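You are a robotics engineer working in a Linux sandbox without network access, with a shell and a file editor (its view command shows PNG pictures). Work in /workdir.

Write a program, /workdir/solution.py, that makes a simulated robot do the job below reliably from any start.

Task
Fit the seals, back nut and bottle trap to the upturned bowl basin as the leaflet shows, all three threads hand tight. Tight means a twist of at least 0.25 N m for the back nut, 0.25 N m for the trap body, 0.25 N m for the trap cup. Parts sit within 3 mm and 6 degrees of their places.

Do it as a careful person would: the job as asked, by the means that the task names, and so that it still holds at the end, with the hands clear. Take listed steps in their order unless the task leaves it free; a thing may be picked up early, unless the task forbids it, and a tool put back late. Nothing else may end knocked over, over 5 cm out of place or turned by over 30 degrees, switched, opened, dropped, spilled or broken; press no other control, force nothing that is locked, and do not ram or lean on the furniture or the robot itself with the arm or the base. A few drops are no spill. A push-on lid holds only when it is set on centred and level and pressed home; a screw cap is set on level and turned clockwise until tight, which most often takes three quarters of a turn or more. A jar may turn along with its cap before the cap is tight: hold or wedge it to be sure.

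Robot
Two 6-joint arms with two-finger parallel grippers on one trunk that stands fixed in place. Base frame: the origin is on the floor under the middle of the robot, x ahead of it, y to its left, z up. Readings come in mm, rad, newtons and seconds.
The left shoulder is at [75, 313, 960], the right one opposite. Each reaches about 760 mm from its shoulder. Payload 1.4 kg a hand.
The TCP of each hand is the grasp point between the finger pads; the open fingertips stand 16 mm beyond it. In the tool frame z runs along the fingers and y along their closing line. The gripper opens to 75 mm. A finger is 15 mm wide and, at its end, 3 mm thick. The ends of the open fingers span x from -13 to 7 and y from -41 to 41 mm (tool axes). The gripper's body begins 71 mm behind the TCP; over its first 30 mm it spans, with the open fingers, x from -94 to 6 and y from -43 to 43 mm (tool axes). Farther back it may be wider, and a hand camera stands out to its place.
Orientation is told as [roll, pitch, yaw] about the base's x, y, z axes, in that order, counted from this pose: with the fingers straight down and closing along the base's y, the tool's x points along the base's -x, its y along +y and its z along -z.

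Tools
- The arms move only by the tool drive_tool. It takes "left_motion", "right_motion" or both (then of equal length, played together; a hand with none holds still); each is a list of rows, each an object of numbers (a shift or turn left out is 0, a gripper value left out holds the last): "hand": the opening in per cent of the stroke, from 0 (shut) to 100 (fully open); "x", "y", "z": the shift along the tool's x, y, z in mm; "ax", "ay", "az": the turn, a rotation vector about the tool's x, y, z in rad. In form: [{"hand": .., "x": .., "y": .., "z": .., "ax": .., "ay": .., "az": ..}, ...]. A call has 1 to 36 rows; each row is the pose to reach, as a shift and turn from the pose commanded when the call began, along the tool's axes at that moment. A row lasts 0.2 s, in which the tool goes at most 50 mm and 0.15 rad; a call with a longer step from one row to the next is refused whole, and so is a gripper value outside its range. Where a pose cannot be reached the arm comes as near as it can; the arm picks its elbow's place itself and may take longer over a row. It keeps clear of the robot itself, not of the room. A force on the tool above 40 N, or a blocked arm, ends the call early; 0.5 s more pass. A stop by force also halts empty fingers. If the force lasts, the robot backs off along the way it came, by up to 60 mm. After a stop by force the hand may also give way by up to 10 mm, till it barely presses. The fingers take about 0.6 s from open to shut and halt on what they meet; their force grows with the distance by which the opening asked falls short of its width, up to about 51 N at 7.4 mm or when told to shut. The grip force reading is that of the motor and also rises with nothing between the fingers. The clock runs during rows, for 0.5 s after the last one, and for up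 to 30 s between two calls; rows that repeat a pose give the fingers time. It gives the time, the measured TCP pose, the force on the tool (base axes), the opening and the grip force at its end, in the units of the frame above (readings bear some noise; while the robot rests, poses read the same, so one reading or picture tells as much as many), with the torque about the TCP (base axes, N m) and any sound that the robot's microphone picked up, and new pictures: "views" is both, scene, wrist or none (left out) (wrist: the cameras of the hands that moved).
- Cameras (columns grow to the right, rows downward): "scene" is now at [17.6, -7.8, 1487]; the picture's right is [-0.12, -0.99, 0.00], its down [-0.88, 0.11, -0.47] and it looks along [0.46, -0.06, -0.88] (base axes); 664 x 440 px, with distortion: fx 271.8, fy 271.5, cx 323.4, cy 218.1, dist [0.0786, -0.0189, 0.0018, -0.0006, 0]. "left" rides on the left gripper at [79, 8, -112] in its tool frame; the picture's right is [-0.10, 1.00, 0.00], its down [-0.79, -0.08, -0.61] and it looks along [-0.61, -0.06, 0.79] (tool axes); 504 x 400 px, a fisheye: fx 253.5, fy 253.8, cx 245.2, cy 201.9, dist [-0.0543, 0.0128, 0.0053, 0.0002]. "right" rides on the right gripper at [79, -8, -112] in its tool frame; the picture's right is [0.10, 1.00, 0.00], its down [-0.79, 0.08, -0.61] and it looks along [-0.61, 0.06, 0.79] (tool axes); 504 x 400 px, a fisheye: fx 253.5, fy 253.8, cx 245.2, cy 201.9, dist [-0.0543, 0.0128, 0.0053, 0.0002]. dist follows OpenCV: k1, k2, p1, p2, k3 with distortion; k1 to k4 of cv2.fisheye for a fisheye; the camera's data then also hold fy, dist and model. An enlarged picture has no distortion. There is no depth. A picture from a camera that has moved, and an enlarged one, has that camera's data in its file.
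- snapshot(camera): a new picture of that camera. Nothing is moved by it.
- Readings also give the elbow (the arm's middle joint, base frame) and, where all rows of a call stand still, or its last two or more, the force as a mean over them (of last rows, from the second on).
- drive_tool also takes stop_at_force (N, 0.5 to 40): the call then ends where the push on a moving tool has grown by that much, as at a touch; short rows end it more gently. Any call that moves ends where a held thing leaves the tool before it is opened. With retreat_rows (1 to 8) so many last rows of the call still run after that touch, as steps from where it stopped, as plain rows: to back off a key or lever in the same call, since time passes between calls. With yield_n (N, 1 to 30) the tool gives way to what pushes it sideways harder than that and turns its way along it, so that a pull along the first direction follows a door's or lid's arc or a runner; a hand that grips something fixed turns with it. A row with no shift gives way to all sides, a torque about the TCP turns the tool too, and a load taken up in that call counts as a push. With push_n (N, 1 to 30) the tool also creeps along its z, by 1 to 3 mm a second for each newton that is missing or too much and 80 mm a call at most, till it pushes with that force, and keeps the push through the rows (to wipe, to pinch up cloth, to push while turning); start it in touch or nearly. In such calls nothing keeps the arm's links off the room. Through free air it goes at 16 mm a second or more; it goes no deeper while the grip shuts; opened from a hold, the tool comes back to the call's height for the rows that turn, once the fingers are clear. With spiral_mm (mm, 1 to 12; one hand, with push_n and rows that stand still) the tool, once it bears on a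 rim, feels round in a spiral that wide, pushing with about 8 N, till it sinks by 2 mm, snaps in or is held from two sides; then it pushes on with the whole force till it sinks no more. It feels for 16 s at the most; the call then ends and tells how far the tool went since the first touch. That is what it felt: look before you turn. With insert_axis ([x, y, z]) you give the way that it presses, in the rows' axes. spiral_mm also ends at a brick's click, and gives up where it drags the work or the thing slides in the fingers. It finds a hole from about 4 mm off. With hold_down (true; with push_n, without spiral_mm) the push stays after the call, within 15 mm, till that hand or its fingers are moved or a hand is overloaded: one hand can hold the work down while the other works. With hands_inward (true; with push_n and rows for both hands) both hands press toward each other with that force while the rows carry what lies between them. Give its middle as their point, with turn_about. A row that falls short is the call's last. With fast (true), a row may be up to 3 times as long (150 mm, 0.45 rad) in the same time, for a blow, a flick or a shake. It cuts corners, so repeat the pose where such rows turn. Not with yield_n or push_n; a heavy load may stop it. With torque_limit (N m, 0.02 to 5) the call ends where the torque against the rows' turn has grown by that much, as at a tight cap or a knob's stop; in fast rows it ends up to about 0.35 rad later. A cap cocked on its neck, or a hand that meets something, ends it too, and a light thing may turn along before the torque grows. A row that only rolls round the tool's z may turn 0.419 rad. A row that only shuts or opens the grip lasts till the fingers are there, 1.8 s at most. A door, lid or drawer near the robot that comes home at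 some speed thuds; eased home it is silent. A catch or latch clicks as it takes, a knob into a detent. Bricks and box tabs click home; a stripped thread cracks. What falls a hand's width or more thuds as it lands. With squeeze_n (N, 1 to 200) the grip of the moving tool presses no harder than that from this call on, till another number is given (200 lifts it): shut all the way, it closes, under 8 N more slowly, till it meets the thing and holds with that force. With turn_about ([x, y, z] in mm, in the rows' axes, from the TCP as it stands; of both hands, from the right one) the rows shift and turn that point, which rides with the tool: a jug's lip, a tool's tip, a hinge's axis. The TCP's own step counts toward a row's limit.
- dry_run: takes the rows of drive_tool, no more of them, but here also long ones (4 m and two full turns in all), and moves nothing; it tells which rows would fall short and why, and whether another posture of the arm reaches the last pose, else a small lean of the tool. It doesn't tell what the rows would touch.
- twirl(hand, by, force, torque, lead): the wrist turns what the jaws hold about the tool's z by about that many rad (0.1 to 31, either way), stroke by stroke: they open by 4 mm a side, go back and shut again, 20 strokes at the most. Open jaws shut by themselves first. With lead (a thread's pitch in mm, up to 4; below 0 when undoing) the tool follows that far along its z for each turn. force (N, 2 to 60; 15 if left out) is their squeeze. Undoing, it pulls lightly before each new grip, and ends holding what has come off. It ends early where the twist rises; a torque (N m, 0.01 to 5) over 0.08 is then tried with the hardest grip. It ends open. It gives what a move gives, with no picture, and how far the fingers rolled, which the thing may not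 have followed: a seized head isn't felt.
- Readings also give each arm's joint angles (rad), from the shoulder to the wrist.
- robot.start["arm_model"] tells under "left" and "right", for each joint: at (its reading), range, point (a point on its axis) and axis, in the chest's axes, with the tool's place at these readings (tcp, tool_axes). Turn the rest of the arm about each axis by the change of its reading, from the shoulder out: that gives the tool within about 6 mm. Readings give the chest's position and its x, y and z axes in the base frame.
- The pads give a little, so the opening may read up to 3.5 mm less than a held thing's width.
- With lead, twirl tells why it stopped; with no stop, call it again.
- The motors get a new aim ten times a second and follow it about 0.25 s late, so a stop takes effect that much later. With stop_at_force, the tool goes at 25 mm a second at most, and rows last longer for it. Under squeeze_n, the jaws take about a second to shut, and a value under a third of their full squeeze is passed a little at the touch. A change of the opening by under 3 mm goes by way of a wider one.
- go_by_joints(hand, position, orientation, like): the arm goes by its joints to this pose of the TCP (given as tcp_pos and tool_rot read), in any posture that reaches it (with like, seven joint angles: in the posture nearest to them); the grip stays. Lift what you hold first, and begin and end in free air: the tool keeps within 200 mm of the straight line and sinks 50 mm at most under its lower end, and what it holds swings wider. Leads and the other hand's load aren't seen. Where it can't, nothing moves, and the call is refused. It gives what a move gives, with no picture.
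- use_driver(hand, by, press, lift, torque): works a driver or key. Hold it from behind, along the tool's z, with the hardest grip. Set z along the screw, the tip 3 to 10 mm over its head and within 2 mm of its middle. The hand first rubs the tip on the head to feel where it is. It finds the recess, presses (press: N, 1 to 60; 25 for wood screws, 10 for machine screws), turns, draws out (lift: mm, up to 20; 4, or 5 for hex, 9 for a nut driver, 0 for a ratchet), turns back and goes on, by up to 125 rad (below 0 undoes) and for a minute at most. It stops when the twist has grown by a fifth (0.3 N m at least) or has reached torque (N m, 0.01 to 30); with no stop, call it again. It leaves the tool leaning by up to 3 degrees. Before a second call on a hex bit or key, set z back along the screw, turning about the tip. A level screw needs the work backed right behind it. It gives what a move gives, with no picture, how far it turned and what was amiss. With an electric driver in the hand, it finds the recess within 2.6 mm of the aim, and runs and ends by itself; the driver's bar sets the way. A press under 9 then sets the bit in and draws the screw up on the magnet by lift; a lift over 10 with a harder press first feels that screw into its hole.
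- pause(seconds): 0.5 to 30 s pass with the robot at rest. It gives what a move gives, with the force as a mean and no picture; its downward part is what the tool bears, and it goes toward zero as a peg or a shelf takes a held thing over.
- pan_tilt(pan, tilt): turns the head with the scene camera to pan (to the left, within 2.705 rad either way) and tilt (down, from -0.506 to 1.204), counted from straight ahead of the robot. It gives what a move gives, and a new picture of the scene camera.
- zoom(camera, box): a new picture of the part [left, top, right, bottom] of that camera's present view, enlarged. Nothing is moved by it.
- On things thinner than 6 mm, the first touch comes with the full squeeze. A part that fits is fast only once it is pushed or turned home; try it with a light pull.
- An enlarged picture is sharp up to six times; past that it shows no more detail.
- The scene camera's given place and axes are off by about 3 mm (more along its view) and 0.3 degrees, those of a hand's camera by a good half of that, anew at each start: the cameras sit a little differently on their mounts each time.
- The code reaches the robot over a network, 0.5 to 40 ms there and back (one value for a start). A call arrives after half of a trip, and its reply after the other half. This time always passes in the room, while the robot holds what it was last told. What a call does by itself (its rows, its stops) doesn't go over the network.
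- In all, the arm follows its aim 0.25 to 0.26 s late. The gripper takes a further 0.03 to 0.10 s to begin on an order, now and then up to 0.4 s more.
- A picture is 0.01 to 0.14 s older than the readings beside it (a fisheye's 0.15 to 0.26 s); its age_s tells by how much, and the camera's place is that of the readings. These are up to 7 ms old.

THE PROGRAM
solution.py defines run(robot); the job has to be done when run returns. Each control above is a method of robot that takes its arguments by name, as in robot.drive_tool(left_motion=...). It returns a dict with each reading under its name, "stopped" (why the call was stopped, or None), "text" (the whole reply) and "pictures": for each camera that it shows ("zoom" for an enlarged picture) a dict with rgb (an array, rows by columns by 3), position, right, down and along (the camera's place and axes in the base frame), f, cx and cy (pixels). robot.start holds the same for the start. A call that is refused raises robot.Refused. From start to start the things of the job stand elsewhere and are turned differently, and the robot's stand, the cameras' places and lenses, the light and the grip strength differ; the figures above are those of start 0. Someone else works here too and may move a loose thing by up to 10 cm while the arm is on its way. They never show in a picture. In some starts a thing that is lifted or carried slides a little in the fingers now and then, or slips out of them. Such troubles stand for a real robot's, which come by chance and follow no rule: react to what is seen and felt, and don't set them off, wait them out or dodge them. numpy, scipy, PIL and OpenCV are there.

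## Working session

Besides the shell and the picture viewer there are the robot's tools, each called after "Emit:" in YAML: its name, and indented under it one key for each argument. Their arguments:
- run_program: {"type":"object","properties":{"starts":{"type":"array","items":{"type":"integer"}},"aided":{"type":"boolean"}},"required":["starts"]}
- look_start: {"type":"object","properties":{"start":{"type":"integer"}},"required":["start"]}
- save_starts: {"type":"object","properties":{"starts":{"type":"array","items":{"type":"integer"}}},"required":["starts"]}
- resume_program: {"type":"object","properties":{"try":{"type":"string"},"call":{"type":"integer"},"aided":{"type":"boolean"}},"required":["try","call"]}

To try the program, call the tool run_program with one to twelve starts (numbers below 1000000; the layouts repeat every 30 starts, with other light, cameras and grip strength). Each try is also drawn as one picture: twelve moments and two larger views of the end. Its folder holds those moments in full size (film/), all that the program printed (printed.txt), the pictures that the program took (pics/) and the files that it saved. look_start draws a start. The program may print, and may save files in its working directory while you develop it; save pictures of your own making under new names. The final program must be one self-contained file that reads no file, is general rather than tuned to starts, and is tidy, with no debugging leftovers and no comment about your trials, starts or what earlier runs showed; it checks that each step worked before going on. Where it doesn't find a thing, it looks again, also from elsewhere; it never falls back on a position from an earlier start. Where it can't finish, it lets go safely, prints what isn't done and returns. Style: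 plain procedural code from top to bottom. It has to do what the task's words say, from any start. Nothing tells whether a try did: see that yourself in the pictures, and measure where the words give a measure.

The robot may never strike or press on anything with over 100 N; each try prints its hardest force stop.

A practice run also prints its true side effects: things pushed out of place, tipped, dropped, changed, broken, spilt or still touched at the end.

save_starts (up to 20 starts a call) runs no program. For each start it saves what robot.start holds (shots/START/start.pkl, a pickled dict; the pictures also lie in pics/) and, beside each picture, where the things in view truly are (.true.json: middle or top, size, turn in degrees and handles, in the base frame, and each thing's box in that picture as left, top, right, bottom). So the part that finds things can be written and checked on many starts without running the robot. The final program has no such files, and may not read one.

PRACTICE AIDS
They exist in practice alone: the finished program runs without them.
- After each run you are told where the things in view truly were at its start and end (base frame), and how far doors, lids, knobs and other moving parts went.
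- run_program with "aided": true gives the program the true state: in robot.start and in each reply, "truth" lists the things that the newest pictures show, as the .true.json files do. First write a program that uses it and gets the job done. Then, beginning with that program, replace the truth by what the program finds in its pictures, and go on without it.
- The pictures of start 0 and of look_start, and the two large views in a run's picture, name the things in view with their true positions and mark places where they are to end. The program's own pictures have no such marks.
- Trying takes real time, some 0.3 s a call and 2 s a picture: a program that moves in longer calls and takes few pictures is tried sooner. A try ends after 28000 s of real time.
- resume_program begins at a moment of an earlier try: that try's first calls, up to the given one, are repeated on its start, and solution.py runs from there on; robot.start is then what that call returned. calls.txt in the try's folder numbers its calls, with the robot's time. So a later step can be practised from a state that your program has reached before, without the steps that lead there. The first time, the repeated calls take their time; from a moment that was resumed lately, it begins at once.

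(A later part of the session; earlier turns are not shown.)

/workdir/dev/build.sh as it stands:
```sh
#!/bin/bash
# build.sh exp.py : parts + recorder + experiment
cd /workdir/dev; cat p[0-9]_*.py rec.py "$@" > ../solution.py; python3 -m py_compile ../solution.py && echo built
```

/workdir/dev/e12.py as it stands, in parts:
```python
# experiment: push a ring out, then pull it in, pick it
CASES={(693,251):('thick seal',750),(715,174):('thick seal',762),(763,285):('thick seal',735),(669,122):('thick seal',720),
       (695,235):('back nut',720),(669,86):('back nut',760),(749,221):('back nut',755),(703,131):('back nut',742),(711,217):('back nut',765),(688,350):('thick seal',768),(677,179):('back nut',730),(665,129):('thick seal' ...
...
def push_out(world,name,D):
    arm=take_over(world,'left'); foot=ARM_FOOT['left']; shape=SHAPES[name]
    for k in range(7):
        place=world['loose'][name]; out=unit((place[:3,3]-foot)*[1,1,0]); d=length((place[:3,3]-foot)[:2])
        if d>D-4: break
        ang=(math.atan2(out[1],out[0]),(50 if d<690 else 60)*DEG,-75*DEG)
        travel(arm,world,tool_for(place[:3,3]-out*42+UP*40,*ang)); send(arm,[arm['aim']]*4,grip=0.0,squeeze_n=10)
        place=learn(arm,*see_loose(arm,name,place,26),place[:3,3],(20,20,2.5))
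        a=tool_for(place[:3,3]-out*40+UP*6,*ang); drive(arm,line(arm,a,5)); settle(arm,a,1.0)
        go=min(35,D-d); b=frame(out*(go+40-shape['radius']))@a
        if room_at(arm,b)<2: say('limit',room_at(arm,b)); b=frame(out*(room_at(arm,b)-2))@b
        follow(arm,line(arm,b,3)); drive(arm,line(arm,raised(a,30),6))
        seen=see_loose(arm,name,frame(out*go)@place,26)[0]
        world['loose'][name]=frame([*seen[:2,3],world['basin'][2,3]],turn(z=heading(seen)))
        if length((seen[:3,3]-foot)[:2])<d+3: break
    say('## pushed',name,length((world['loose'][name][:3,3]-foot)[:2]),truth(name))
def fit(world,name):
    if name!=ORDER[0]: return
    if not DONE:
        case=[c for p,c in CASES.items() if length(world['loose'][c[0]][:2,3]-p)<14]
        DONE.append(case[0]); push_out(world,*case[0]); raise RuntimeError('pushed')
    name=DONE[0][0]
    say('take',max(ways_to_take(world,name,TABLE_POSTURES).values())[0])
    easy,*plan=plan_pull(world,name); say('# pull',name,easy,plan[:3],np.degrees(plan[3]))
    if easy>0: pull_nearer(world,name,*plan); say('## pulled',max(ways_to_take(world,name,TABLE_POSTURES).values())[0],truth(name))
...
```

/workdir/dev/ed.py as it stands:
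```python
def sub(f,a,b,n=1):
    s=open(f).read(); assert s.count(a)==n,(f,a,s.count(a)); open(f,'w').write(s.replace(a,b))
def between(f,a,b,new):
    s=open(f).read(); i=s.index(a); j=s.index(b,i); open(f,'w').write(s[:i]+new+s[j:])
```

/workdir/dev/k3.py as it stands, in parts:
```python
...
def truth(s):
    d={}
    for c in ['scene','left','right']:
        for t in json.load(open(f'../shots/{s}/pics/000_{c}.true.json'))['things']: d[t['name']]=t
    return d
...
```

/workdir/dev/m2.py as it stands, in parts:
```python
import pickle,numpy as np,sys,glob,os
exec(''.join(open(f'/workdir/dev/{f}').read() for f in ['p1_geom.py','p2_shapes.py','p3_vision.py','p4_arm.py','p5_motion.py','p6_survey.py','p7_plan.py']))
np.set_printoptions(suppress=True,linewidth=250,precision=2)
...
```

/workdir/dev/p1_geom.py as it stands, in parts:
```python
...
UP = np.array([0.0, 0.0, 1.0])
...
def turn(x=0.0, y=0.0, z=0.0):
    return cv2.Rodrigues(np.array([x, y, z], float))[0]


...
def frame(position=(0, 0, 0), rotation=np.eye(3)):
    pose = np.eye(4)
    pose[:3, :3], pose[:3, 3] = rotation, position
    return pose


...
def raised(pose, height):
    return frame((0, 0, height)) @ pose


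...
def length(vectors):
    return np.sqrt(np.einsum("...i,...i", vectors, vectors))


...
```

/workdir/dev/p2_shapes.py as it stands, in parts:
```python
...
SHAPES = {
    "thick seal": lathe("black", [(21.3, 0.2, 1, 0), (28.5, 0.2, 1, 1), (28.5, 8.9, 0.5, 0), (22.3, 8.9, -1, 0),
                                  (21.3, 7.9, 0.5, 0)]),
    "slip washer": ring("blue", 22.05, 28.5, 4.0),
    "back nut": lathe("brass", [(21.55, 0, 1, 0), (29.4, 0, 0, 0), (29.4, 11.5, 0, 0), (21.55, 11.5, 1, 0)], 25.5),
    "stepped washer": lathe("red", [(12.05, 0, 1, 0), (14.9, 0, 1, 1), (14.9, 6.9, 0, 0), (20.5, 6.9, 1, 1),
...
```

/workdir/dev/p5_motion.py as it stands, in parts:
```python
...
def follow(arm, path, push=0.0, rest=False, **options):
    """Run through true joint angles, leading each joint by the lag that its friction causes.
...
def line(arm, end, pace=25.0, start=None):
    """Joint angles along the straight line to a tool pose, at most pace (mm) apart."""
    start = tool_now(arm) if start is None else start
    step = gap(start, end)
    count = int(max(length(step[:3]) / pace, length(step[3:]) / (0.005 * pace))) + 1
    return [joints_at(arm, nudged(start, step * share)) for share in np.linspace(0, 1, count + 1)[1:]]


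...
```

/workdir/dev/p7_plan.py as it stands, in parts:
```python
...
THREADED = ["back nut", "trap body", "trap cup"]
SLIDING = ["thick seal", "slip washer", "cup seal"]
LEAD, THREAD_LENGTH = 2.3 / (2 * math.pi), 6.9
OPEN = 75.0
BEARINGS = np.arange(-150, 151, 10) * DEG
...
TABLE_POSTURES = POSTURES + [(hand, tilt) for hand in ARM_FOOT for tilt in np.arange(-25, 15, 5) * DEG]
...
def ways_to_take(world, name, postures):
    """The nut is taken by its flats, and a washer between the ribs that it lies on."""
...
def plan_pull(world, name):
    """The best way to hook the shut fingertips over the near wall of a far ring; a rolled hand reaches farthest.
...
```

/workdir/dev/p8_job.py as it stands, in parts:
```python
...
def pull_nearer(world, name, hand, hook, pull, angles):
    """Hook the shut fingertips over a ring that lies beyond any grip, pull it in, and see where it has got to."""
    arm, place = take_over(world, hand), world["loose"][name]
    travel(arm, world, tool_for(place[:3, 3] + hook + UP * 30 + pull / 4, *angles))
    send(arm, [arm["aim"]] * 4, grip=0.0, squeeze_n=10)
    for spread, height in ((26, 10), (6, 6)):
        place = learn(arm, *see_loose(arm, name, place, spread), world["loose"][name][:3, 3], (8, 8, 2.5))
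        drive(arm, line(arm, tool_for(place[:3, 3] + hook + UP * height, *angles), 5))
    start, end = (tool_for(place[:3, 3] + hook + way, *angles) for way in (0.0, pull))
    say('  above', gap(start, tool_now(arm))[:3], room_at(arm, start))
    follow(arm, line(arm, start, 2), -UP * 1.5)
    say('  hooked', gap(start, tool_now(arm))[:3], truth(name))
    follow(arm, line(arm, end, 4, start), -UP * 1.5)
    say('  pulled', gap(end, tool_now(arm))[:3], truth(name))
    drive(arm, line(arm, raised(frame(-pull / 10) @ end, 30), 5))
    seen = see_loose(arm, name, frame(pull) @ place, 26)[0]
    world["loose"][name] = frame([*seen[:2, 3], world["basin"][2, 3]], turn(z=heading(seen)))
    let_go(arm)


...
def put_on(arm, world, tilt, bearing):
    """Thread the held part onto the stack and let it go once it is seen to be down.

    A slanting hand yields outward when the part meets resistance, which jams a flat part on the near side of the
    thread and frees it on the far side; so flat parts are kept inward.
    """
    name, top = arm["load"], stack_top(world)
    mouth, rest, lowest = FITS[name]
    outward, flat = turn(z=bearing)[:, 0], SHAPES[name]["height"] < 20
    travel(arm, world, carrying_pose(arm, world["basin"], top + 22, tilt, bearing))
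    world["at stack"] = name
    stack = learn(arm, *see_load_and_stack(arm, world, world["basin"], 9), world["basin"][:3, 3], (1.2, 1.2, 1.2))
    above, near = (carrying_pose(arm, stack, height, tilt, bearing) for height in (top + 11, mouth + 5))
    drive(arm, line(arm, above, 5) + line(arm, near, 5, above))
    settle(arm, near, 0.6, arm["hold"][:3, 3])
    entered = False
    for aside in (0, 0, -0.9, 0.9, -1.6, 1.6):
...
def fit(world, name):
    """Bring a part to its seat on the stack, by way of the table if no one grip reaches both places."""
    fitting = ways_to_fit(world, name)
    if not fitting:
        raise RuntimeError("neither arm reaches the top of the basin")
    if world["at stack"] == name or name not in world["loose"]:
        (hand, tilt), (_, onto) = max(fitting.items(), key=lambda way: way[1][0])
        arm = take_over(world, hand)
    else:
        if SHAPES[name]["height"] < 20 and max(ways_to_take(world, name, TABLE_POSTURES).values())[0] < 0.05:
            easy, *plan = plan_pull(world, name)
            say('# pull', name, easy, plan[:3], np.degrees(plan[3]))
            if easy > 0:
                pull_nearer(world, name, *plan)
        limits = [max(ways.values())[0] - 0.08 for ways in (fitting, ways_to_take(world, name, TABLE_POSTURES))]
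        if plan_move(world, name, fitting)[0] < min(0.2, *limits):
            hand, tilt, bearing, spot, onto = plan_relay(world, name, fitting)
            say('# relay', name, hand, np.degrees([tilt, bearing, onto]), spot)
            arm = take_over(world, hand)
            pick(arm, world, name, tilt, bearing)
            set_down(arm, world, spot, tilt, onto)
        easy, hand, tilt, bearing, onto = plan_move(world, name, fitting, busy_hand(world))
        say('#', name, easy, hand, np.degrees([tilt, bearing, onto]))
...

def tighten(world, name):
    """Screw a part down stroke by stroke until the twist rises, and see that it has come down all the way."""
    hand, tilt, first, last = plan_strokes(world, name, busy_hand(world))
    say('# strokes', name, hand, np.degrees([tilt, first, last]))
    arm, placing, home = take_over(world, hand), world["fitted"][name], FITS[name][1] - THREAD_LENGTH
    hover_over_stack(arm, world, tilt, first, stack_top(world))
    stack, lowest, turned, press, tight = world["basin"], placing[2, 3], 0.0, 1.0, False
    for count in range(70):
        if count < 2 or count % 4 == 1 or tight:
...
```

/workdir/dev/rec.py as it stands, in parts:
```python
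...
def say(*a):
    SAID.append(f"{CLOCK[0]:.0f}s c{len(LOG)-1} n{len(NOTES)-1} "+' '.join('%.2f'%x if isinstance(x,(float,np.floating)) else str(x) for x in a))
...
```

Emit:
run_program:
  starts: [241,248,257,245,250,253,256,254]
  aided: true

```text
start 241: the program ran to its end; ended at 287 s after 128 calls; force stops 0; side effects: none; picture: runs/029_start241/film.png
truly, at the start (base frame, mm): thick seal middle [693.0, 251.0, 729.0], turned 141.0 degrees; slip washer middle [438.0, 249.0, 742.0], turned -80.0 degrees; stepped washer middle [451.0, 175.0, 745.0], turned -80.0 degrees; dip tube middle [648.0, -455.0, 756.0], turned -11.0 degrees; cup seal middle [464.0, 102.0, 742.0], turned -80.0 degrees; back nut middle [355.0, -138.0, 731.0], turned -86.0 degrees; trap body middle [461.0, -448.0, 758.0], turned 115.0 degrees; trap cup middle [578.0, -390.0, 751.0], turned -117.0 degrees; bowl basin middle [535.0, -150.0, 782.0], turned -90.0 degrees; washer board middle [451.0, 175.0, 732.0], turned -80.0 degrees
truly, at the end (base frame, mm): thick seal middle [667.0, 255.0, 729.0], turned 138.0 degrees; slip washer middle [438.0, 249.0, 742.0], turned -80.0 degrees; stepped washer middle [451.0, 175.0, 745.0], turned -80.0 degrees; dip tube middle [648.0, -455.0, 756.0], turned -11.0 degrees; cup seal middle [464.0, 102.0, 742.0], turned -80.0 degrees; back nut middle [355.0, -138.0, 731.0], turned -86.0 degrees; trap body middle [461.0, -448.0, 758.0], turned 115.0 degrees; trap cup middle [578.0, -390.0, 751.0], turned -117.0 degrees
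Trouble at the step fit (thick seal): pushed.
All parts are seen in their seats, and all three threads were felt to be tight.

start 248: the program ran to its end; ended at 187 s after 79 calls; force stops 0; side effects: none; picture: runs/029_start248/film.png
truly, at the start (base frame, mm): thick seal middle [715.0, 174.0, 729.0], turned -74.0 degrees; slip washer middle [575.0, 309.0, 742.0], turned -103.0 degrees; stepped washer middle [558.0, 236.0, 745.0], turned -103.0 degrees; dip tube middle [438.0, -467.0, 756.0], turned 45.0 degrees; cup seal middle [541.0, 163.0, 742.0], turned -103.0 degrees; back nut middle [438.0, 223.0, 731.0], turned -127.0 degrees; trap body middle [479.0, -330.0, 758.0], turned 71.0 degrees; trap cup middle [621.0, -327.0, 751.0], turned -42.0 degrees; washer board middle [558.0, 236.0, 732.0], turned -103.0 degrees; bowl basin middle [585.0, -100.0, 782.0], turned -90.0 degrees
truly, at the end (base frame, mm): thick seal middle [652.0, 156.0, 729.0], turned -70.0 degrees; slip washer middle [575.0, 309.0, 742.0], turned -103.0 degrees; stepped washer middle [558.0, 236.0, 745.0], turned -103.0 degrees; dip tube middle [438.0, -467.0, 756.0], turned 45.0 degrees; cup seal middle [541.0, 163.0, 742.0], turned -103.0 degrees; back nut middle [438.0, 223.0, 731.0], turned -127.0 degrees; trap body middle [479.0, -330.0, 758.0], turned 71.0 degrees; trap cup middle [621.0, -327.0, 751.0], turned -42.0 degrees
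Trouble at the step fit (thick seal): pushed.
All parts are seen in their seats, and all three threads were felt to be tight.

start 257: the program ran to its end; ended at 176 s after 77 calls; force stops 0; side effects: none; picture: runs/029_start257/film.png
truly, at the start (base frame, mm): thick seal middle [763.0, 285.0, 729.0], turned 71.0 degrees; slip washer middle [465.0, 325.0, 742.0], turned -98.0 degrees; stepped washer middle [454.0, 251.0, 745.0], turned -98.0 degrees; dip tube middle [502.0, -290.0, 756.0], turned 68.0 degrees; cup seal middle [443.0, 177.0, 742.0], turned -98.0 degrees; back nut middle [590.0, 195.0, 731.0], turned -63.0 degrees; trap body middle [409.0, -413.0, 758.0], turned -105.0 degrees; trap cup middle [588.0, -274.0, 751.0], turned -66.0 degrees; washer board middle [454.0, 251.0, 732.0], turned -98.0 degrees; bowl basin middle [535.0, -50.0, 782.0], turned -90.0 degrees
truly, at the end (base frame, mm): thick seal middle [699.0, 285.0, 729.0], turned 62.0 degrees; slip washer middle [465.0, 325.0, 742.0], turned -98.0 degrees; stepped washer middle [454.0, 251.0, 745.0], turned -98.0 degrees; dip tube middle [502.0, -290.0, 756.0], turned 68.0 degrees; cup seal middle [443.0, 177.0, 742.0], turned -98.0 degrees; back nut middle [590.0, 195.0, 731.0], turned -63.0 degrees; trap body middle [409.0, -413.0, 758.0], turned -105.0 degrees; trap cup middle [588.0, -274.0, 751.0], turned -66.0 degrees; washer board middle [454.0, 251.0, 732.0], turned -98.0 degrees
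Trouble at the step fit (thick seal): pushed.
All parts are seen in their seats, and all three threads were felt to be tight.

start 245: the program ran to its end; ended at 204 s after 90 calls; force stops 0; side effects: none; picture: runs/029_start245/film.png
truly, at the start (base frame, mm): thick seal middle [631.0, 121.0, 729.0], turned -105.0 degrees; slip washer middle [482.0, 308.0, 742.0], turned -106.0 degrees; stepped washer middle [462.0, 236.0, 745.0], turned -106.0 degrees; dip tube middle [426.0, -408.0, 756.0], turned -120.0 degrees; cup seal middle [442.0, 163.0, 742.0], turned -106.0 degrees; back nut middle [695.0, 235.0, 731.0], turned -53.0 degrees; trap body middle [527.0, -301.0, 758.0], turned -173.0 degrees; trap cup middle [393.0, -306.0, 751.0], turned 68.0 degrees; bowl basin middle [535.0, -100.0, 782.0], turned -90.0 degrees; washer board middle [462.0, 236.0, 732.0], turned -106.0 degrees
truly, at the end (base frame, mm): thick seal middle [631.0, 121.0, 729.0], turned -105.0 degrees; slip washer middle [482.0, 308.0, 742.0], turned -106.0 degrees; stepped washer middle [462.0, 236.0, 745.0], turned -106.0 degrees; dip tube middle [426.0, -408.0, 756.0], turned -120.0 degrees; cup seal middle [442.0, 163.0, 742.0], turned -106.0 degrees; back nut middle [692.0, 245.0, 731.0], turned -33.0 degrees; trap body middle [527.0, -301.0, 758.0], turned -173.0 degrees; trap cup middle [393.0, -306.0, 751.0], turned 68.0 degrees
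Trouble at the step fit (thick seal): pushed.
All parts are seen in their seats, and all three threads were felt to be tight.

start 250: the program ran to its end; ended at 180 s after 73 calls; force stops 0; side effects: none; picture: runs/029_start250/film.png
truly, at the start (base frame, mm): thick seal middle [557.0, 237.0, 729.0], turned -32.0 degrees; slip washer middle [364.0, 186.0, 742.0], turned -84.0 degrees; stepped washer middle [372.0, 112.0, 745.0], turned -84.0 degrees; dip tube middle [566.0, -576.0, 756.0], turned -81.0 degrees; cup seal middle [380.0, 37.0, 742.0], turned -84.0 degrees; back nut middle [669.0, 86.0, 731.0], turned 125.0 degrees; trap body middle [541.0, -482.0, 758.0], turned 88.0 degrees; trap cup middle [637.0, -430.0, 751.0], turned 104.0 degrees; washer board middle [372.0, 112.0, 732.0], turned -84.0 degrees; bowl basin middle [535.0, -150.0, 782.0], turned -90.0 degrees
truly, at the end (base frame, mm): thick seal middle [557.0, 237.0, 729.0], turned -32.0 degrees; slip washer middle [364.0, 186.0, 742.0], turned -84.0 degrees; stepped washer middle [372.0, 112.0, 745.0], turned -84.0 degrees; dip tube middle [566.0, -576.0, 756.0], turned -81.0 degrees; cup seal middle [380.0, 37.0, 742.0], turned -84.0 degrees; back nut middle [600.0, 108.0, 731.0], turned 117.0 degrees; trap body middle [541.0, -482.0, 758.0], turned 88.0 degrees; trap cup middle [637.0, -430.0, 751.0], turned 104.0 degrees
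Trouble at the step fit (thick seal): pushed.
All parts are seen in their seats, and all three threads were felt to be tight.

start 253: the program ran to its end; ended at 168 s after 72 calls; force stops 0; side effects: none; picture: runs/029_start253/film.png
truly, at the start (base frame, mm): thick seal middle [502.0, 477.0, 729.0], turned -97.0 degrees; slip washer middle [617.0, 346.0, 742.0], turned -123.0 degrees; stepped washer middle [576.0, 283.0, 745.0], turned -123.0 degrees; dip tube middle [483.0, -125.0, 756.0], turned -80.0 degrees; cup seal middle [535.0, 220.0, 742.0], turned -123.0 degrees; back nut middle [749.0, 221.0, 731.0], turned -75.0 degrees; trap body middle [548.0, -247.0, 758.0], turned 109.0 degrees; trap cup middle [699.0, -193.0, 751.0], turned 17.0 degrees
truly, at the end (base frame, mm): thick seal middle [502.0, 477.0, 729.0], turned -97.0 degrees; slip washer middle [617.0, 346.0, 742.0], turned -123.0 degrees; stepped washer middle [576.0, 283.0, 745.0], turned -123.0 degrees; dip tube middle [483.0, -125.0, 756.0], turned -80.0 degrees; cup seal middle [535.0, 220.0, 742.0], turned -123.0 degrees; back nut middle [674.0, 229.0, 731.0], turned -86.0 degrees; trap body middle [548.0, -247.0, 758.0], turned 109.0 degrees; trap cup middle [699.0, -193.0, 751.0], turned 17.0 degrees
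Trouble at the step fit (thick seal): pushed.
All parts are seen in their seats, and all three threads were felt to be tight.

start 256: the program ran to its end; ended at 206 s after 91 calls; force stops 0; side effects: none; picture: runs/029_start256/film.png
truly, at the start (base frame, mm): thick seal middle [374.0, 316.0, 729.0], turned 14.0 degrees; slip washer middle [510.0, 317.0, 742.0], turned -71.0 degrees; stepped washer middle [534.0, 246.0, 745.0], turned -71.0 degrees; dip tube middle [517.0, -273.0, 756.0], turned 97.0 degrees; cup seal middle [558.0, 175.0, 742.0], turned -71.0 degrees; back nut middle [703.0, 131.0, 731.0], turned 137.0 degrees; trap body middle [437.0, -323.0, 758.0], turned 180.0 degrees; trap cup middle [366.0, -189.0, 751.0], turned -105.0 degrees; washer board middle [534.0, 246.0, 732.0], turned -71.0 degrees; bowl basin middle [535.0, -100.0, 782.0], turned -90.0 degrees
truly, at the end (base frame, mm): thick seal middle [374.0, 316.0, 729.0], turned 14.0 degrees; slip washer middle [510.0, 317.0, 742.0], turned -71.0 degrees; stepped washer middle [534.0, 246.0, 745.0], turned -71.0 degrees; dip tube middle [517.0, -273.0, 756.0], turned 97.0 degrees; cup seal middle [558.0, 175.0, 742.0], turned -71.0 degrees; back nut middle [735.0, 139.0, 731.0], turned 134.0 degrees; trap body middle [437.0, -323.0, 758.0], turned 180.0 degrees; trap cup middle [366.0, -189.0, 751.0], turned -105.0 degrees
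Trouble at the step fit (thick seal): pushed.
All parts are seen in their seats, and all three threads were felt to be tight.

start 254: the program ran to its end; ended at 172 s after 76 calls; force stops 0; side effects: none; picture: runs/029_start254/film.png
truly, at the start (base frame, mm): thick seal middle [515.0, 323.0, 729.0], turned -178.0 degrees; slip washer middle [558.0, 196.0, 742.0], turned -100.0 degrees; stepped washer middle [545.0, 122.0, 745.0], turned -100.0 degrees; dip tube middle [662.0, -445.0, 756.0], turned 115.0 degrees; cup seal middle [532.0, 48.0, 742.0], turned -100.0 degrees; back nut middle [711.0, 217.0, 731.0], turned 2.0 degrees; trap body middle [587.0, -355.0, 758.0], turned 115.0 degrees; trap cup middle [471.0, -381.0, 751.0], turned 179.0 degrees; bowl basin middle [585.0, -150.0, 782.0], turned -90.0 degrees; washer board middle [545.0, 122.0, 732.0], turned -100.0 degrees
truly, at the end (base frame, mm): thick seal middle [515.0, 323.0, 729.0], turned -178.0 degrees; slip washer middle [558.0, 196.0, 742.0], turned -100.0 degrees; stepped washer middle [545.0, 122.0, 745.0], turned -100.0 degrees; dip tube middle [662.0, -445.0, 756.0], turned 115.0 degrees; cup seal middle [532.0, 48.0, 742.0], turned -100.0 degrees; back nut middle [658.0, 251.0, 731.0], turned -11.0 degrees; trap body middle [587.0, -355.0, 758.0], turned 115.0 degrees; trap cup middle [471.0, -381.0, 751.0], turned 179.0 degrees
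Trouble at the step fit (thick seal): pushed.
All parts are seen in their seats, and all three threads were felt to be tight.
```

```bash
cd /workdir/runs && for s in 241 248 257 245 250 253 256 254; do echo == $s; grep -v "travel\|survey\|  stack\|fingers\|## done" 029_start$s/trace.txt | awk '/terms/||/pushed/||/limit/{print;if(/## pushed/)f=1;next} f' | cut -c1-170; done
```

```text
== 241
44s c21 n4   terms right 0 [-0.44 0.25 0.11 0.51 -1.62 2.32] [0.18 -3.80 -3.15]
69s c30 n7   terms left 0 [-0.00 0.31 0.13 0.88 -0.78 0.99] [1.28 0.24 -4.21]
207s c92 n21 ## pushed thick seal 663.02 T[723.0, 250.0] z0 yaw142 tilt0
207s c92 n21 ## FAILED fit thick seal pushed
222s c105 n23 take 0.73
222s c105 n23 # pull thick seal 0.24 ['left', array([-7.10, 0.54, 6.90]), array([-89.74, 6.87, -0.00])] [-4.38 46.00 -90.00]
252s c109 n24   part thick seal [-0.39 3.95 -2.13] [-0.32 -0.11 0.00] 0.78 T[723.0, 250.0] z0 yaw142 tilt0
254s c111 n25   part thick seal [-0.19 -0.52 -0.32] [0.18 -0.00 -0.00] 0.83 T[723.0, 250.0] z0 yaw142 tilt0
256s c112 n25   above [0.52 -0.52 7.70] 56.26
258s c113 n25   hooked [-1.64 -0.56 -0.98] T[723.0, 250.0] z0 yaw142 tilt0
264s c114 n25   pulled [-2.43 2.60 -2.20] T[667.0, 255.0] z0 yaw138 tilt0
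267s c116 n26   part thick seal [35.11 -3.15 2.10] [0.14 -0.22 0.00] 0.78 T[667.0, 255.0] z0 yaw138 tilt0
270s c118 n26 ## pulled 0.98 T[667.0, 255.0] z0 yaw138 tilt0
cpu 45
== 248
43s c20 n4   terms right 0 [0.38 0.05 0.05 -0.43 2.46 -1.77] [-4.48 2.38 -0.55]
67s c28 n7   terms left 40 [-0.33 0.08 0.04 -0.60 -0.81 1.61] [-4.71 -1.95 -2.17]
109s c43 n11 ## pushed thick seal 670.88 T[718.0, 174.0] z0 yaw-74 tilt0
109s c43 n11 ## FAILED fit thick seal pushed
125s c57 n13 take 0.00
125s c57 n13 # pull thick seal 0.24 ['left', array([-6.99, 1.38, 6.90]), array([-85.84, -27.03, -0.00])] [-11.17 46.00 -75.00]
153s c61 n14   part thick seal [0.96 2.79 -2.42] [0.23 -0.12 -0.00] 0.82 T[718.0, 174.0] z0 yaw-74 tilt0
156s c63 n15   part thick seal [-0.29 -2.32 0.30] [-0.29 -0.10 -0.00] 0.84 T[718.0, 174.0] z0 yaw-74 tilt0
158s c64 n15   above [1.20 0.54 7.64] 40.57
160s c65 n15   hooked [-2.61 1.93 -4.24] T[718.0, 174.0] z0 yaw-74 tilt0
166s c66 n15   pulled [5.48 4.29 3.34] T[652.0, 156.0] z0 yaw-71 tilt0
168s c68 n16   part thick seal [20.58 9.38 0.81] [0.30 -0.00 0.00] 0.78 T[652.0, 156.0] z0 yaw-70 tilt0
172s c70 n16 ## pulled 0.94 T[652.0, 156.0] z0 yaw-70 tilt0
cpu 36
== 257
44s c21 n4   terms right 0 [0.34 0.17 0.05 -0.75 1.36 0.99] [-3.58 2.50 -2.99]
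69s c29 n7   terms left 0 [0.23 0.29 0.25 1.51 0.41 2.48] [7.40 1.64 -5.56]
97s c40 n9 ## pushed thick seal 703.13 T[763.0, 285.0] z0 yaw71 tilt0
97s c40 n9 ## FAILED fit thick seal pushed
112s c54 n11 take 0.20
112s c54 n11 # pull thick seal 0.24 ['left', array([-7.12, 0.12, 6.90]), array([-89.99, 1.56, -0.00])] [-0.99 46.00 -90.00]
141s c58 n12   part thick seal [-1.20 2.47 0.12] [-0.64 -0.65 -0.00] 0.78 T[763.0, 285.0] z0 yaw71 tilt0
144s c60 n13   part thick seal [-0.61 -1.20 -0.71] [0.21 -0.02 0.00] 0.83 T[763.0, 285.0] z0 yaw71 tilt0
145s c61 n13   above [0.08 -0.71 6.95] 27.92
147s c62 n13   hooked [-1.24 -0.43 -0.47] T[763.0, 285.0] z0 yaw71 tilt0
153s c63 n13   pulled [-2.55 3.25 -3.28] T[699.0, 285.0] z0 yaw62 tilt0
156s c65 n14   part thick seal [26.68 -2.77 1.35] [0.52 0.06 0.00] 0.81 T[699.0, 285.0] z0 yaw62 tilt0
159s c67 n14 ## pulled 0.99 T[699.0, 285.0] z0 yaw62 tilt0
cpu 38
== 245
45s c21 n4   terms right 0 [0.01 -0.10 0.01 -2.88 1.43 -1.44] [-6.46 -0.55 -0.63]
69s c29 n7   terms left 0 [-0.50 0.03 -0.11 -2.92 -1.80 -1.15] [-7.77 -2.86 -0.29]
127s c53 n13 ## pushed back nut 719.16 T[768.0, 236.0] z0 yaw-49 tilt0
127s c53 n13 ## FAILED fit thick seal pushed
142s c68 n15 take -0.62
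142s c68 n15 # pull back nut 0.24 ['left', array([-7.32, 0.68, 9.50]), array([-89.62, 8.29, -0.00])] [-5.28 58.00 90.00]
171s c72 n16   part back nut [-2.60 5.19 -0.58] [0.52 0.13 0.44] 0.90 T[768.0, 236.0] z0 yaw-49 tilt0
174s c74 n17   part back nut [0.71 -2.05 -0.21] [0.02 0.06 -0.10] 0.88 T[768.0, 236.0] z0 yaw-49 tilt0
176s c75 n17   above [0.58 1.80 7.03] 21.73
178s c76 n17   hooked [1.23 1.93 2.79] T[770.0, 236.0] z0 yaw-50 tilt0
184s c77 n17   pulled [3.46 -0.49 3.92] T[692.0, 245.0] z0 yaw-33 tilt0
187s c79 n18   part back nut [12.53 1.74 0.21] [-0.11 -0.19 16.41] 0.93 T[692.0, 245.0] z0 yaw-33 tilt0
190s c81 n18 ## pulled 0.77 T[692.0, 245.0] z0 yaw-33 tilt0
cpu 42
== 250
48s c20 n4   terms right 0 [0.08 -0.10 -0.01 -3.03 1.21 -1.27] [-15.35 0.48 -2.11]
80s c31 n9   terms left 0 [-0.35 0.87 0.34 5.95 -2.32 -0.45] [21.38 -3.92 -6.24]
106s c40 n11 ## pushed back nut 643.95 T[673.0, 85.0] z0 yaw123 tilt0
106s c40 n11 ## FAILED fit thick seal pushed
119s c52 n13 take 0.97
119s c52 n13 # pull back nut 0.24 ['left', array([-6.92, 2.47, 9.50]), array([-84.78, 30.19, -0.00])] [-19.60 46.00 -90.00]
147s c55 n14   part back nut [-4.99 5.29 -2.57] [0.01 0.01 0.36] 0.90 T[673.0, 85.0] z0 yaw123 tilt0
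150s c57 n15   part back nut [-1.05 -2.86 -0.11] [-0.10 0.05 -0.31] 0.91 T[673.0, 85.0] z0 yaw123 tilt0
152s c58 n15   above [0.50 0.80 7.23] 55.18
154s c59 n15   hooked [-0.63 1.64 -1.00] T[673.0, 85.0] z0 yaw123 tilt0
159s c60 n15   pulled [5.45 -1.24 5.29] T[600.0, 108.0] z0 yaw117 tilt0
162s c62 n16   part back nut [12.09 -8.28 4.46] [0.08 -0.28 -6.10] 0.91 T[600.0, 108.0] z0 yaw117 tilt0
165s c64 n16 ## pulled 0.95 T[600.0, 108.0] z0 yaw117 tilt0
cpu 47
== 253
38s c20 n4   terms right 0 [-0.10 0.11 0.10 2.44 0.23 1.66] [5.91 -0.96 -0.60]
64s c28 n7   terms left 0 [0.01 0.14 0.06 1.45 0.48 0.82] [4.00 0.03 -0.57]
90s c36 n9 ## pushed back nut 694.61 T[751.0, 221.0] z0 yaw-75 tilt0
90s c36 n9 ## FAILED fit thick seal pushed
106s c49 n11 take -0.00
106s c49 n11 # pull back nut 0.24 ['left', array([-7.30, 0.84, 9.50]), array([-89.40, 10.34, -0.00])] [-6.60 46.00 -90.00]
132s c53 n12   part back nut [-1.49 0.75 -0.56] [0.25 0.30 -0.39] 0.91 T[751.0, 221.0] z0 yaw-75 tilt0
135s c55 n13   part back nut [-0.70 -0.14 -0.39] [0.04 0.12 -0.14] 0.95 T[751.0, 221.0] z0 yaw-75 tilt0
137s c56 n13   above [0.01 -0.83 6.12] 32.01
139s c57 n13   hooked [-0.72 -0.52 0.09] T[752.0, 221.0] z0 yaw-75 tilt0
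145s c58 n13   pulled [3.95 0.77 1.68] T[675.0, 229.0] z0 yaw-86 tilt0
148s c60 n14   part back nut [13.58 -4.26 1.37] [-0.23 -0.01 -11.07] 0.92 T[674.0, 229.0] z0 yaw-86 tilt0
151s c62 n14 ## pulled 0.84 T[674.0, 229.0] z0 yaw-86 tilt0
cpu 34
== 256
41s c21 n4   terms right 0 [0.26 0.24 0.19 -0.68 1.53 0.62] [2.14 2.10 -6.23]
65s c29 n7   terms left 0 [-0.02 0.32 0.10 0.39 -1.18 -1.29] [2.16 -0.20 -7.81]
126s c54 n13 ## pushed back nut 741.12 T[779.0, 129.0] z0 yaw129 tilt0
126s c54 n13 ## FAILED fit thick seal pushed
143s c68 n15 take -1.00
143s c68 n15 # pull back nut 0.07 ['left', array([-18.61, 4.33, 9.50]), array([-87.66, 20.40, -0.00])] [-13.10 58.00 60.00]
170s c72 n16   part back nut [-2.74 5.28 -1.50] [0.26 0.05 0.19] 0.84 T[779.0, 129.0] z0 yaw129 tilt0
173s c74 n17   part back nut [-0.82 -2.55 0.29] [-0.02 -0.01 -0.18] 0.82 T[779.0, 129.0] z0 yaw129 tilt0
175s c75 n17   above [3.08 0.19 12.48] 14.38
178s c76 n17   hooked [0.19 0.66 0.50] T[779.0, 129.0] z0 yaw129 tilt0
184s c77 n17   pulled [-3.98 -0.03 -7.58] T[735.0, 139.0] z0 yaw134 tilt0
187s c79 n18   part back nut [43.76 -11.43 0.51] [-0.06 -0.21 4.54] 0.87 T[735.0, 139.0] z0 yaw134 tilt0
190s c81 n18 ## pulled 0.01 T[735.0, 139.0] z0 yaw134 tilt0
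cpu 39
== 254
44s c21 n4   terms right 0 [0.35 0.28 0.04 -0.90 0.44 4.63] [-4.34 2.16 -3.36]
67s c29 n7   terms left 40 [0.54 0.47 0.30 3.13 -0.27 1.71] [10.59 3.07 -4.10]
91s c37 n9 ## pushed back nut 656.97 T[715.0, 216.0] z0 yaw0 tilt0
91s c37 n9 ## FAILED fit thick seal pushed
106s c53 n11 take 0.72
106s c53 n11 # pull back nut 0.24 ['left', array([-7.30, 0.86, 9.50]), array([-73.42, 52.05, -0.00])] [-6.69 46.00 -90.00]
136s c57 n12   part back nut [-1.96 2.62 -2.00] [0.37 0.27 -0.63] 0.87 T[715.0, 216.0] z0 yaw0 tilt0
139s c59 n13   part back nut [-0.59 -1.94 0.32] [0.07 0.11 -0.18] 0.83 T[715.0, 216.0] z0 yaw0 tilt0
141s c60 n13   above [0.64 0.81 7.48] 58.33
143s c61 n13   hooked [-1.41 1.45 -0.46] T[716.0, 216.0] z0 yaw1 tilt0
149s c62 n13   pulled [5.76 -6.60 6.18] T[658.0, 251.0] z0 yaw-11 tilt0
152s c64 n14   part back nut [16.74 -15.59 2.08] [0.01 0.03 -11.27] 0.90 T[658.0, 251.0] z0 yaw-11 tilt0
155s c66 n14 ## pulled 0.91 T[658.0, 251.0] z0 yaw-11 tilt0
cpu 41
```

```bash
cd /workdir/dev && cat > /tmp/e.py <<'E'
import sys; sys.path.insert(0,'/workdir/dev')
from ed import *
f='p8_job.py'
sub(f,'frame(pull) @ place, 26)[0]','frame(0.7 * pull) @ place, 26)[0]')
sub(f,'raised(frame(-pull / 10) @ end, 30)','raised(frame(-0.1 * pull) @ end, 30)')
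between(f,'''        if SHAPES[name]["height"] < 20 and max(ways_to_take''','''        limits = [max(''','''        for _ in range(3 if name in RINGS else 0):
            if max(ways_to_take(world, name, TABLE_POSTURES).values())[0] < 0.05:
                easy, *plan = plan_pull(world, name)
                say('# pull', name, easy, plan[:3], np.degrees(plan[3]))
                if easy > 0:
                    pull_nearer(world, name, *plan)
''')
sub(f,'''outward, flat = turn(z=bearing)[:, 0], SHAPES[name]["height"] < 20''','''outward, flat = turn(z=bearing)[:, 0], name in RINGS''')
sub('p7_plan.py','''SLIDING = ["thick seal", "slip washer", "cup seal"]
''','''SLIDING = ["thick seal", "slip washer", "cup seal"]
RINGS = SLIDING + ["back nut", "stepped washer"]
''')
f='e12.py'
sub(f,"out*40+UP*6,","out*40+UP*2.5,")
sub(f,"follow(arm,line(arm,b,3));","follow(arm,line(arm,b,3),-UP*1.0);")
sub(f,"for k in range(7):","for k in range(8):")
sub(f,"        if length((seen[:3,3]-foot)[:2])<d+3: break\n","        if length((seen[:3,3]-foot)[:2])<d+2 and d>735: break\n")
sub(f,"('thick seal',735)","('thick seal',760)")
between(f,"    say('take'","def tighten","""    for k in range(3):
        t=max(ways_to_take(world,name,TABLE_POSTURES).values())[0]; say('take',t)
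        if t<0.05:
            easy,*plan=plan_pull(world,name); say('# pull',name,easy,plan[:3],np.degrees(plan[3]))
            if easy>0: pull_nearer(world,name,*plan); say('## pulled',truth(name))
""")
E
python3 /tmp/e.py; ./build.sh e12.py
```

```text
built
```

Emit:
run_program:
  starts: [241,248,257,250,253,254]
  aided: true

```text
start 241: the program ran to its end; ended at 264 s after 114 calls; force stops 0; side effects: none; picture: runs/030_start241/film.png
truly, at the start (base frame, mm): thick seal middle [693.0, 251.0, 729.0], turned 141.0 degrees; slip washer middle [438.0, 249.0, 742.0], turned -80.0 degrees; stepped washer middle [451.0, 175.0, 745.0], turned -80.0 degrees; dip tube middle [648.0, -455.0, 756.0], turned -11.0 degrees; cup seal middle [464.0, 102.0, 742.0], turned -80.0 degrees; back nut middle [355.0, -138.0, 731.0], turned -86.0 degrees; trap body middle [461.0, -448.0, 758.0], turned 115.0 degrees; trap cup middle [578.0, -390.0, 751.0], turned -117.0 degrees; bowl basin middle [535.0, -150.0, 782.0], turned -90.0 degrees; washer board middle [451.0, 175.0, 732.0], turned -80.0 degrees
truly, at the end (base frame, mm): thick seal middle [730.0, 268.0, 729.0], turned 153.0 degrees; slip washer middle [438.0, 249.0, 742.0], turned -80.0 degrees; stepped washer middle [451.0, 175.0, 745.0], turned -80.0 degrees; dip tube middle [648.0, -455.0, 756.0], turned -11.0 degrees; cup seal middle [464.0, 102.0, 742.0], turned -80.0 degrees; back nut middle [355.0, -138.0, 731.0], turned -86.0 degrees; trap body middle [461.0, -448.0, 758.0], turned 115.0 degrees; trap cup middle [578.0, -390.0, 751.0], turned -117.0 degrees
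Trouble at the step fit (thick seal): pushed.
All parts are seen in their seats, and all three threads were felt to be tight.

start 248: the program ran to its end; ended at 276 s after 123 calls; force stops 0; side effects: none; picture: runs/030_start248/film.png
truly, at the start (base frame, mm): thick seal middle [715.0, 174.0, 729.0], turned -74.0 degrees; slip washer middle [575.0, 309.0, 742.0], turned -103.0 degrees; stepped washer middle [558.0, 236.0, 745.0], turned -103.0 degrees; dip tube middle [438.0, -467.0, 756.0], turned 45.0 degrees; cup seal middle [541.0, 163.0, 742.0], turned -103.0 degrees; back nut middle [438.0, 223.0, 731.0], turned -127.0 degrees; trap body middle [479.0, -330.0, 758.0], turned 71.0 degrees; trap cup middle [621.0, -327.0, 751.0], turned -42.0 degrees; washer board middle [558.0, 236.0, 732.0], turned -103.0 degrees; bowl basin middle [585.0, -100.0, 782.0], turned -90.0 degrees
truly, at the end (base frame, mm): thick seal middle [814.0, 179.0, 729.0], turned -65.0 degrees; slip washer middle [575.0, 309.0, 742.0], turned -103.0 degrees; stepped washer middle [558.0, 236.0, 745.0], turned -103.0 degrees; dip tube middle [438.0, -467.0, 756.0], turned 45.0 degrees; cup seal middle [541.0, 163.0, 742.0], turned -103.0 degrees; back nut middle [438.0, 223.0, 731.0], turned -127.0 degrees; trap body middle [479.0, -330.0, 758.0], turned 71.0 degrees; trap cup middle [621.0, -327.0, 751.0], turned -42.0 degrees
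Trouble at the step fit (thick seal): pushed.
All parts are seen in their seats, and all three threads were felt to be tight.

start 257: the program ran to its end; ended at 250 s after 106 calls; force stops 0; side effects: none; picture: runs/030_start257/film.png
truly, at the start (base frame, mm): thick seal middle [763.0, 285.0, 729.0], turned 71.0 degrees; slip washer middle [465.0, 325.0, 742.0], turned -98.0 degrees; stepped washer middle [454.0, 251.0, 745.0], turned -98.0 degrees; dip tube middle [502.0, -290.0, 756.0], turned 68.0 degrees; cup seal middle [443.0, 177.0, 742.0], turned -98.0 degrees; back nut middle [590.0, 195.0, 731.0], turned -63.0 degrees; trap body middle [409.0, -413.0, 758.0], turned -105.0 degrees; trap cup middle [588.0, -274.0, 751.0], turned -66.0 degrees; washer board middle [454.0, 251.0, 732.0], turned -98.0 degrees; bowl basin middle [535.0, -50.0, 782.0], turned -90.0 degrees
truly, at the end (base frame, mm): thick seal middle [740.0, 288.0, 729.0], turned 78.0 degrees; slip washer middle [465.0, 325.0, 742.0], turned -98.0 degrees; stepped washer middle [454.0, 251.0, 745.0], turned -98.0 degrees; dip tube middle [502.0, -290.0, 756.0], turned 68.0 degrees; cup seal middle [443.0, 177.0, 742.0], turned -98.0 degrees; back nut middle [590.0, 195.0, 731.0], turned -63.0 degrees; trap body middle [409.0, -413.0, 758.0], turned -105.0 degrees; trap cup middle [588.0, -274.0, 751.0], turned -66.0 degrees; washer board middle [454.0, 251.0, 732.0], turned -98.0 degrees
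Trouble at the step fit (thick seal): pushed.
All parts are seen in their seats, and all three threads were felt to be tight.

start 250: the program ran to its end; ended at 464 s after 188 calls; force stops 1, the hardest at 40 N; side effects: none; picture: runs/030_start250/film.png
truly, at the start (base frame, mm): thick seal middle [557.0, 237.0, 729.0], turned -32.0 degrees; slip washer middle [364.0, 186.0, 742.0], turned -84.0 degrees; stepped washer middle [372.0, 112.0, 745.0], turned -84.0 degrees; dip tube middle [566.0, -576.0, 756.0], turned -81.0 degrees; cup seal middle [380.0, 37.0, 742.0], turned -84.0 degrees; back nut middle [669.0, 86.0, 731.0], turned 125.0 degrees; trap body middle [541.0, -482.0, 758.0], turned 88.0 degrees; trap cup middle [637.0, -430.0, 751.0], turned 104.0 degrees; washer board middle [372.0, 112.0, 732.0], turned -84.0 degrees; bowl basin middle [535.0, -150.0, 782.0], turned -90.0 degrees
truly, at the end (base frame, mm): thick seal middle [557.0, 237.0, 729.0], turned -32.0 degrees; slip washer middle [364.0, 186.0, 742.0], turned -84.0 degrees; stepped washer middle [372.0, 112.0, 745.0], turned -84.0 degrees; dip tube middle [566.0, -576.0, 756.0], turned -81.0 degrees; cup seal middle [380.0, 37.0, 742.0], turned -84.0 degrees; back nut middle [749.0, 76.0, 731.0], turned 115.0 degrees; trap body middle [541.0, -482.0, 758.0], turned 88.0 degrees; trap cup middle [637.0, -430.0, 751.0], turned 104.0 degrees
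Trouble at the step fit (thick seal): pushed.
Trouble at the step fit (thick seal): it isn't where it lay.
Trouble at the step fit (thick seal): stopped in row 4 (left hand): the force on the tool passed its limit at 40 N (the readings are from after the stop); the commanded pose is now the measured one.
All parts are seen in their seats, and all three threads were felt to be tight.

start 253: the program ran to its end; ended at 262 s after 110 calls; force stops 0; side effects: none; picture: runs/030_start253/film.png
truly, at the start (base frame, mm): thick seal middle [502.0, 477.0, 729.0], turned -97.0 degrees; slip washer middle [617.0, 346.0, 742.0], turned -123.0 degrees; stepped washer middle [576.0, 283.0, 745.0], turned -123.0 degrees; dip tube middle [483.0, -125.0, 756.0], turned -80.0 degrees; cup seal middle [535.0, 220.0, 742.0], turned -123.0 degrees; back nut middle [749.0, 221.0, 731.0], turned -75.0 degrees; trap body middle [548.0, -247.0, 758.0], turned 109.0 degrees; trap cup middle [699.0, -193.0, 751.0], turned 17.0 degrees
truly, at the end (base frame, mm): thick seal middle [502.0, 477.0, 729.0], turned -97.0 degrees; slip washer middle [617.0, 346.0, 742.0], turned -123.0 degrees; stepped washer middle [576.0, 283.0, 745.0], turned -123.0 degrees; dip tube middle [483.0, -125.0, 756.0], turned -80.0 degrees; cup seal middle [535.0, 220.0, 742.0], turned -123.0 degrees; back nut middle [695.0, 241.0, 731.0], turned -54.0 degrees; trap body middle [548.0, -247.0, 758.0], turned 109.0 degrees; trap cup middle [699.0, -193.0, 751.0], turned 17.0 degrees
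Trouble at the step fit (thick seal): pushed.
All parts are seen in their seats, and all three threads were felt to be tight.

start 254: the program ran to its end; ended at 401 s after 171 calls; force stops 0; side effects: none; picture: runs/030_start254/film.png
truly, at the start (base frame, mm): thick seal middle [515.0, 323.0, 729.0], turned -178.0 degrees; slip washer middle [558.0, 196.0, 742.0], turned -100.0 degrees; stepped washer middle [545.0, 122.0, 745.0], turned -100.0 degrees; dip tube middle [662.0, -445.0, 756.0], turned 115.0 degrees; cup seal middle [532.0, 48.0, 742.0], turned -100.0 degrees; back nut middle [711.0, 217.0, 731.0], turned 2.0 degrees; trap body middle [587.0, -355.0, 758.0], turned 115.0 degrees; trap cup middle [471.0, -381.0, 751.0], turned 179.0 degrees; bowl basin middle [585.0, -150.0, 782.0], turned -90.0 degrees; washer board middle [545.0, 122.0, 732.0], turned -100.0 degrees
truly, at the end (base frame, mm): thick seal middle [515.0, 323.0, 729.0], turned -178.0 degrees; slip washer middle [558.0, 196.0, 742.0], turned -100.0 degrees; stepped washer middle [545.0, 122.0, 745.0], turned -100.0 degrees; dip tube middle [662.0, -445.0, 756.0], turned 115.0 degrees; cup seal middle [532.0, 48.0, 742.0], turned -100.0 degrees; back nut middle [815.0, 222.0, 731.0], turned 18.0 degrees; trap body middle [587.0, -355.0, 758.0], turned 115.0 degrees; trap cup middle [471.0, -381.0, 751.0], turned 179.0 degrees
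Trouble at the step fit (thick seal): pushed.
Trouble at the step fit (thick seal): it isn't where it lay.
All parts are seen in their seats, and all three threads were felt to be tight.
```

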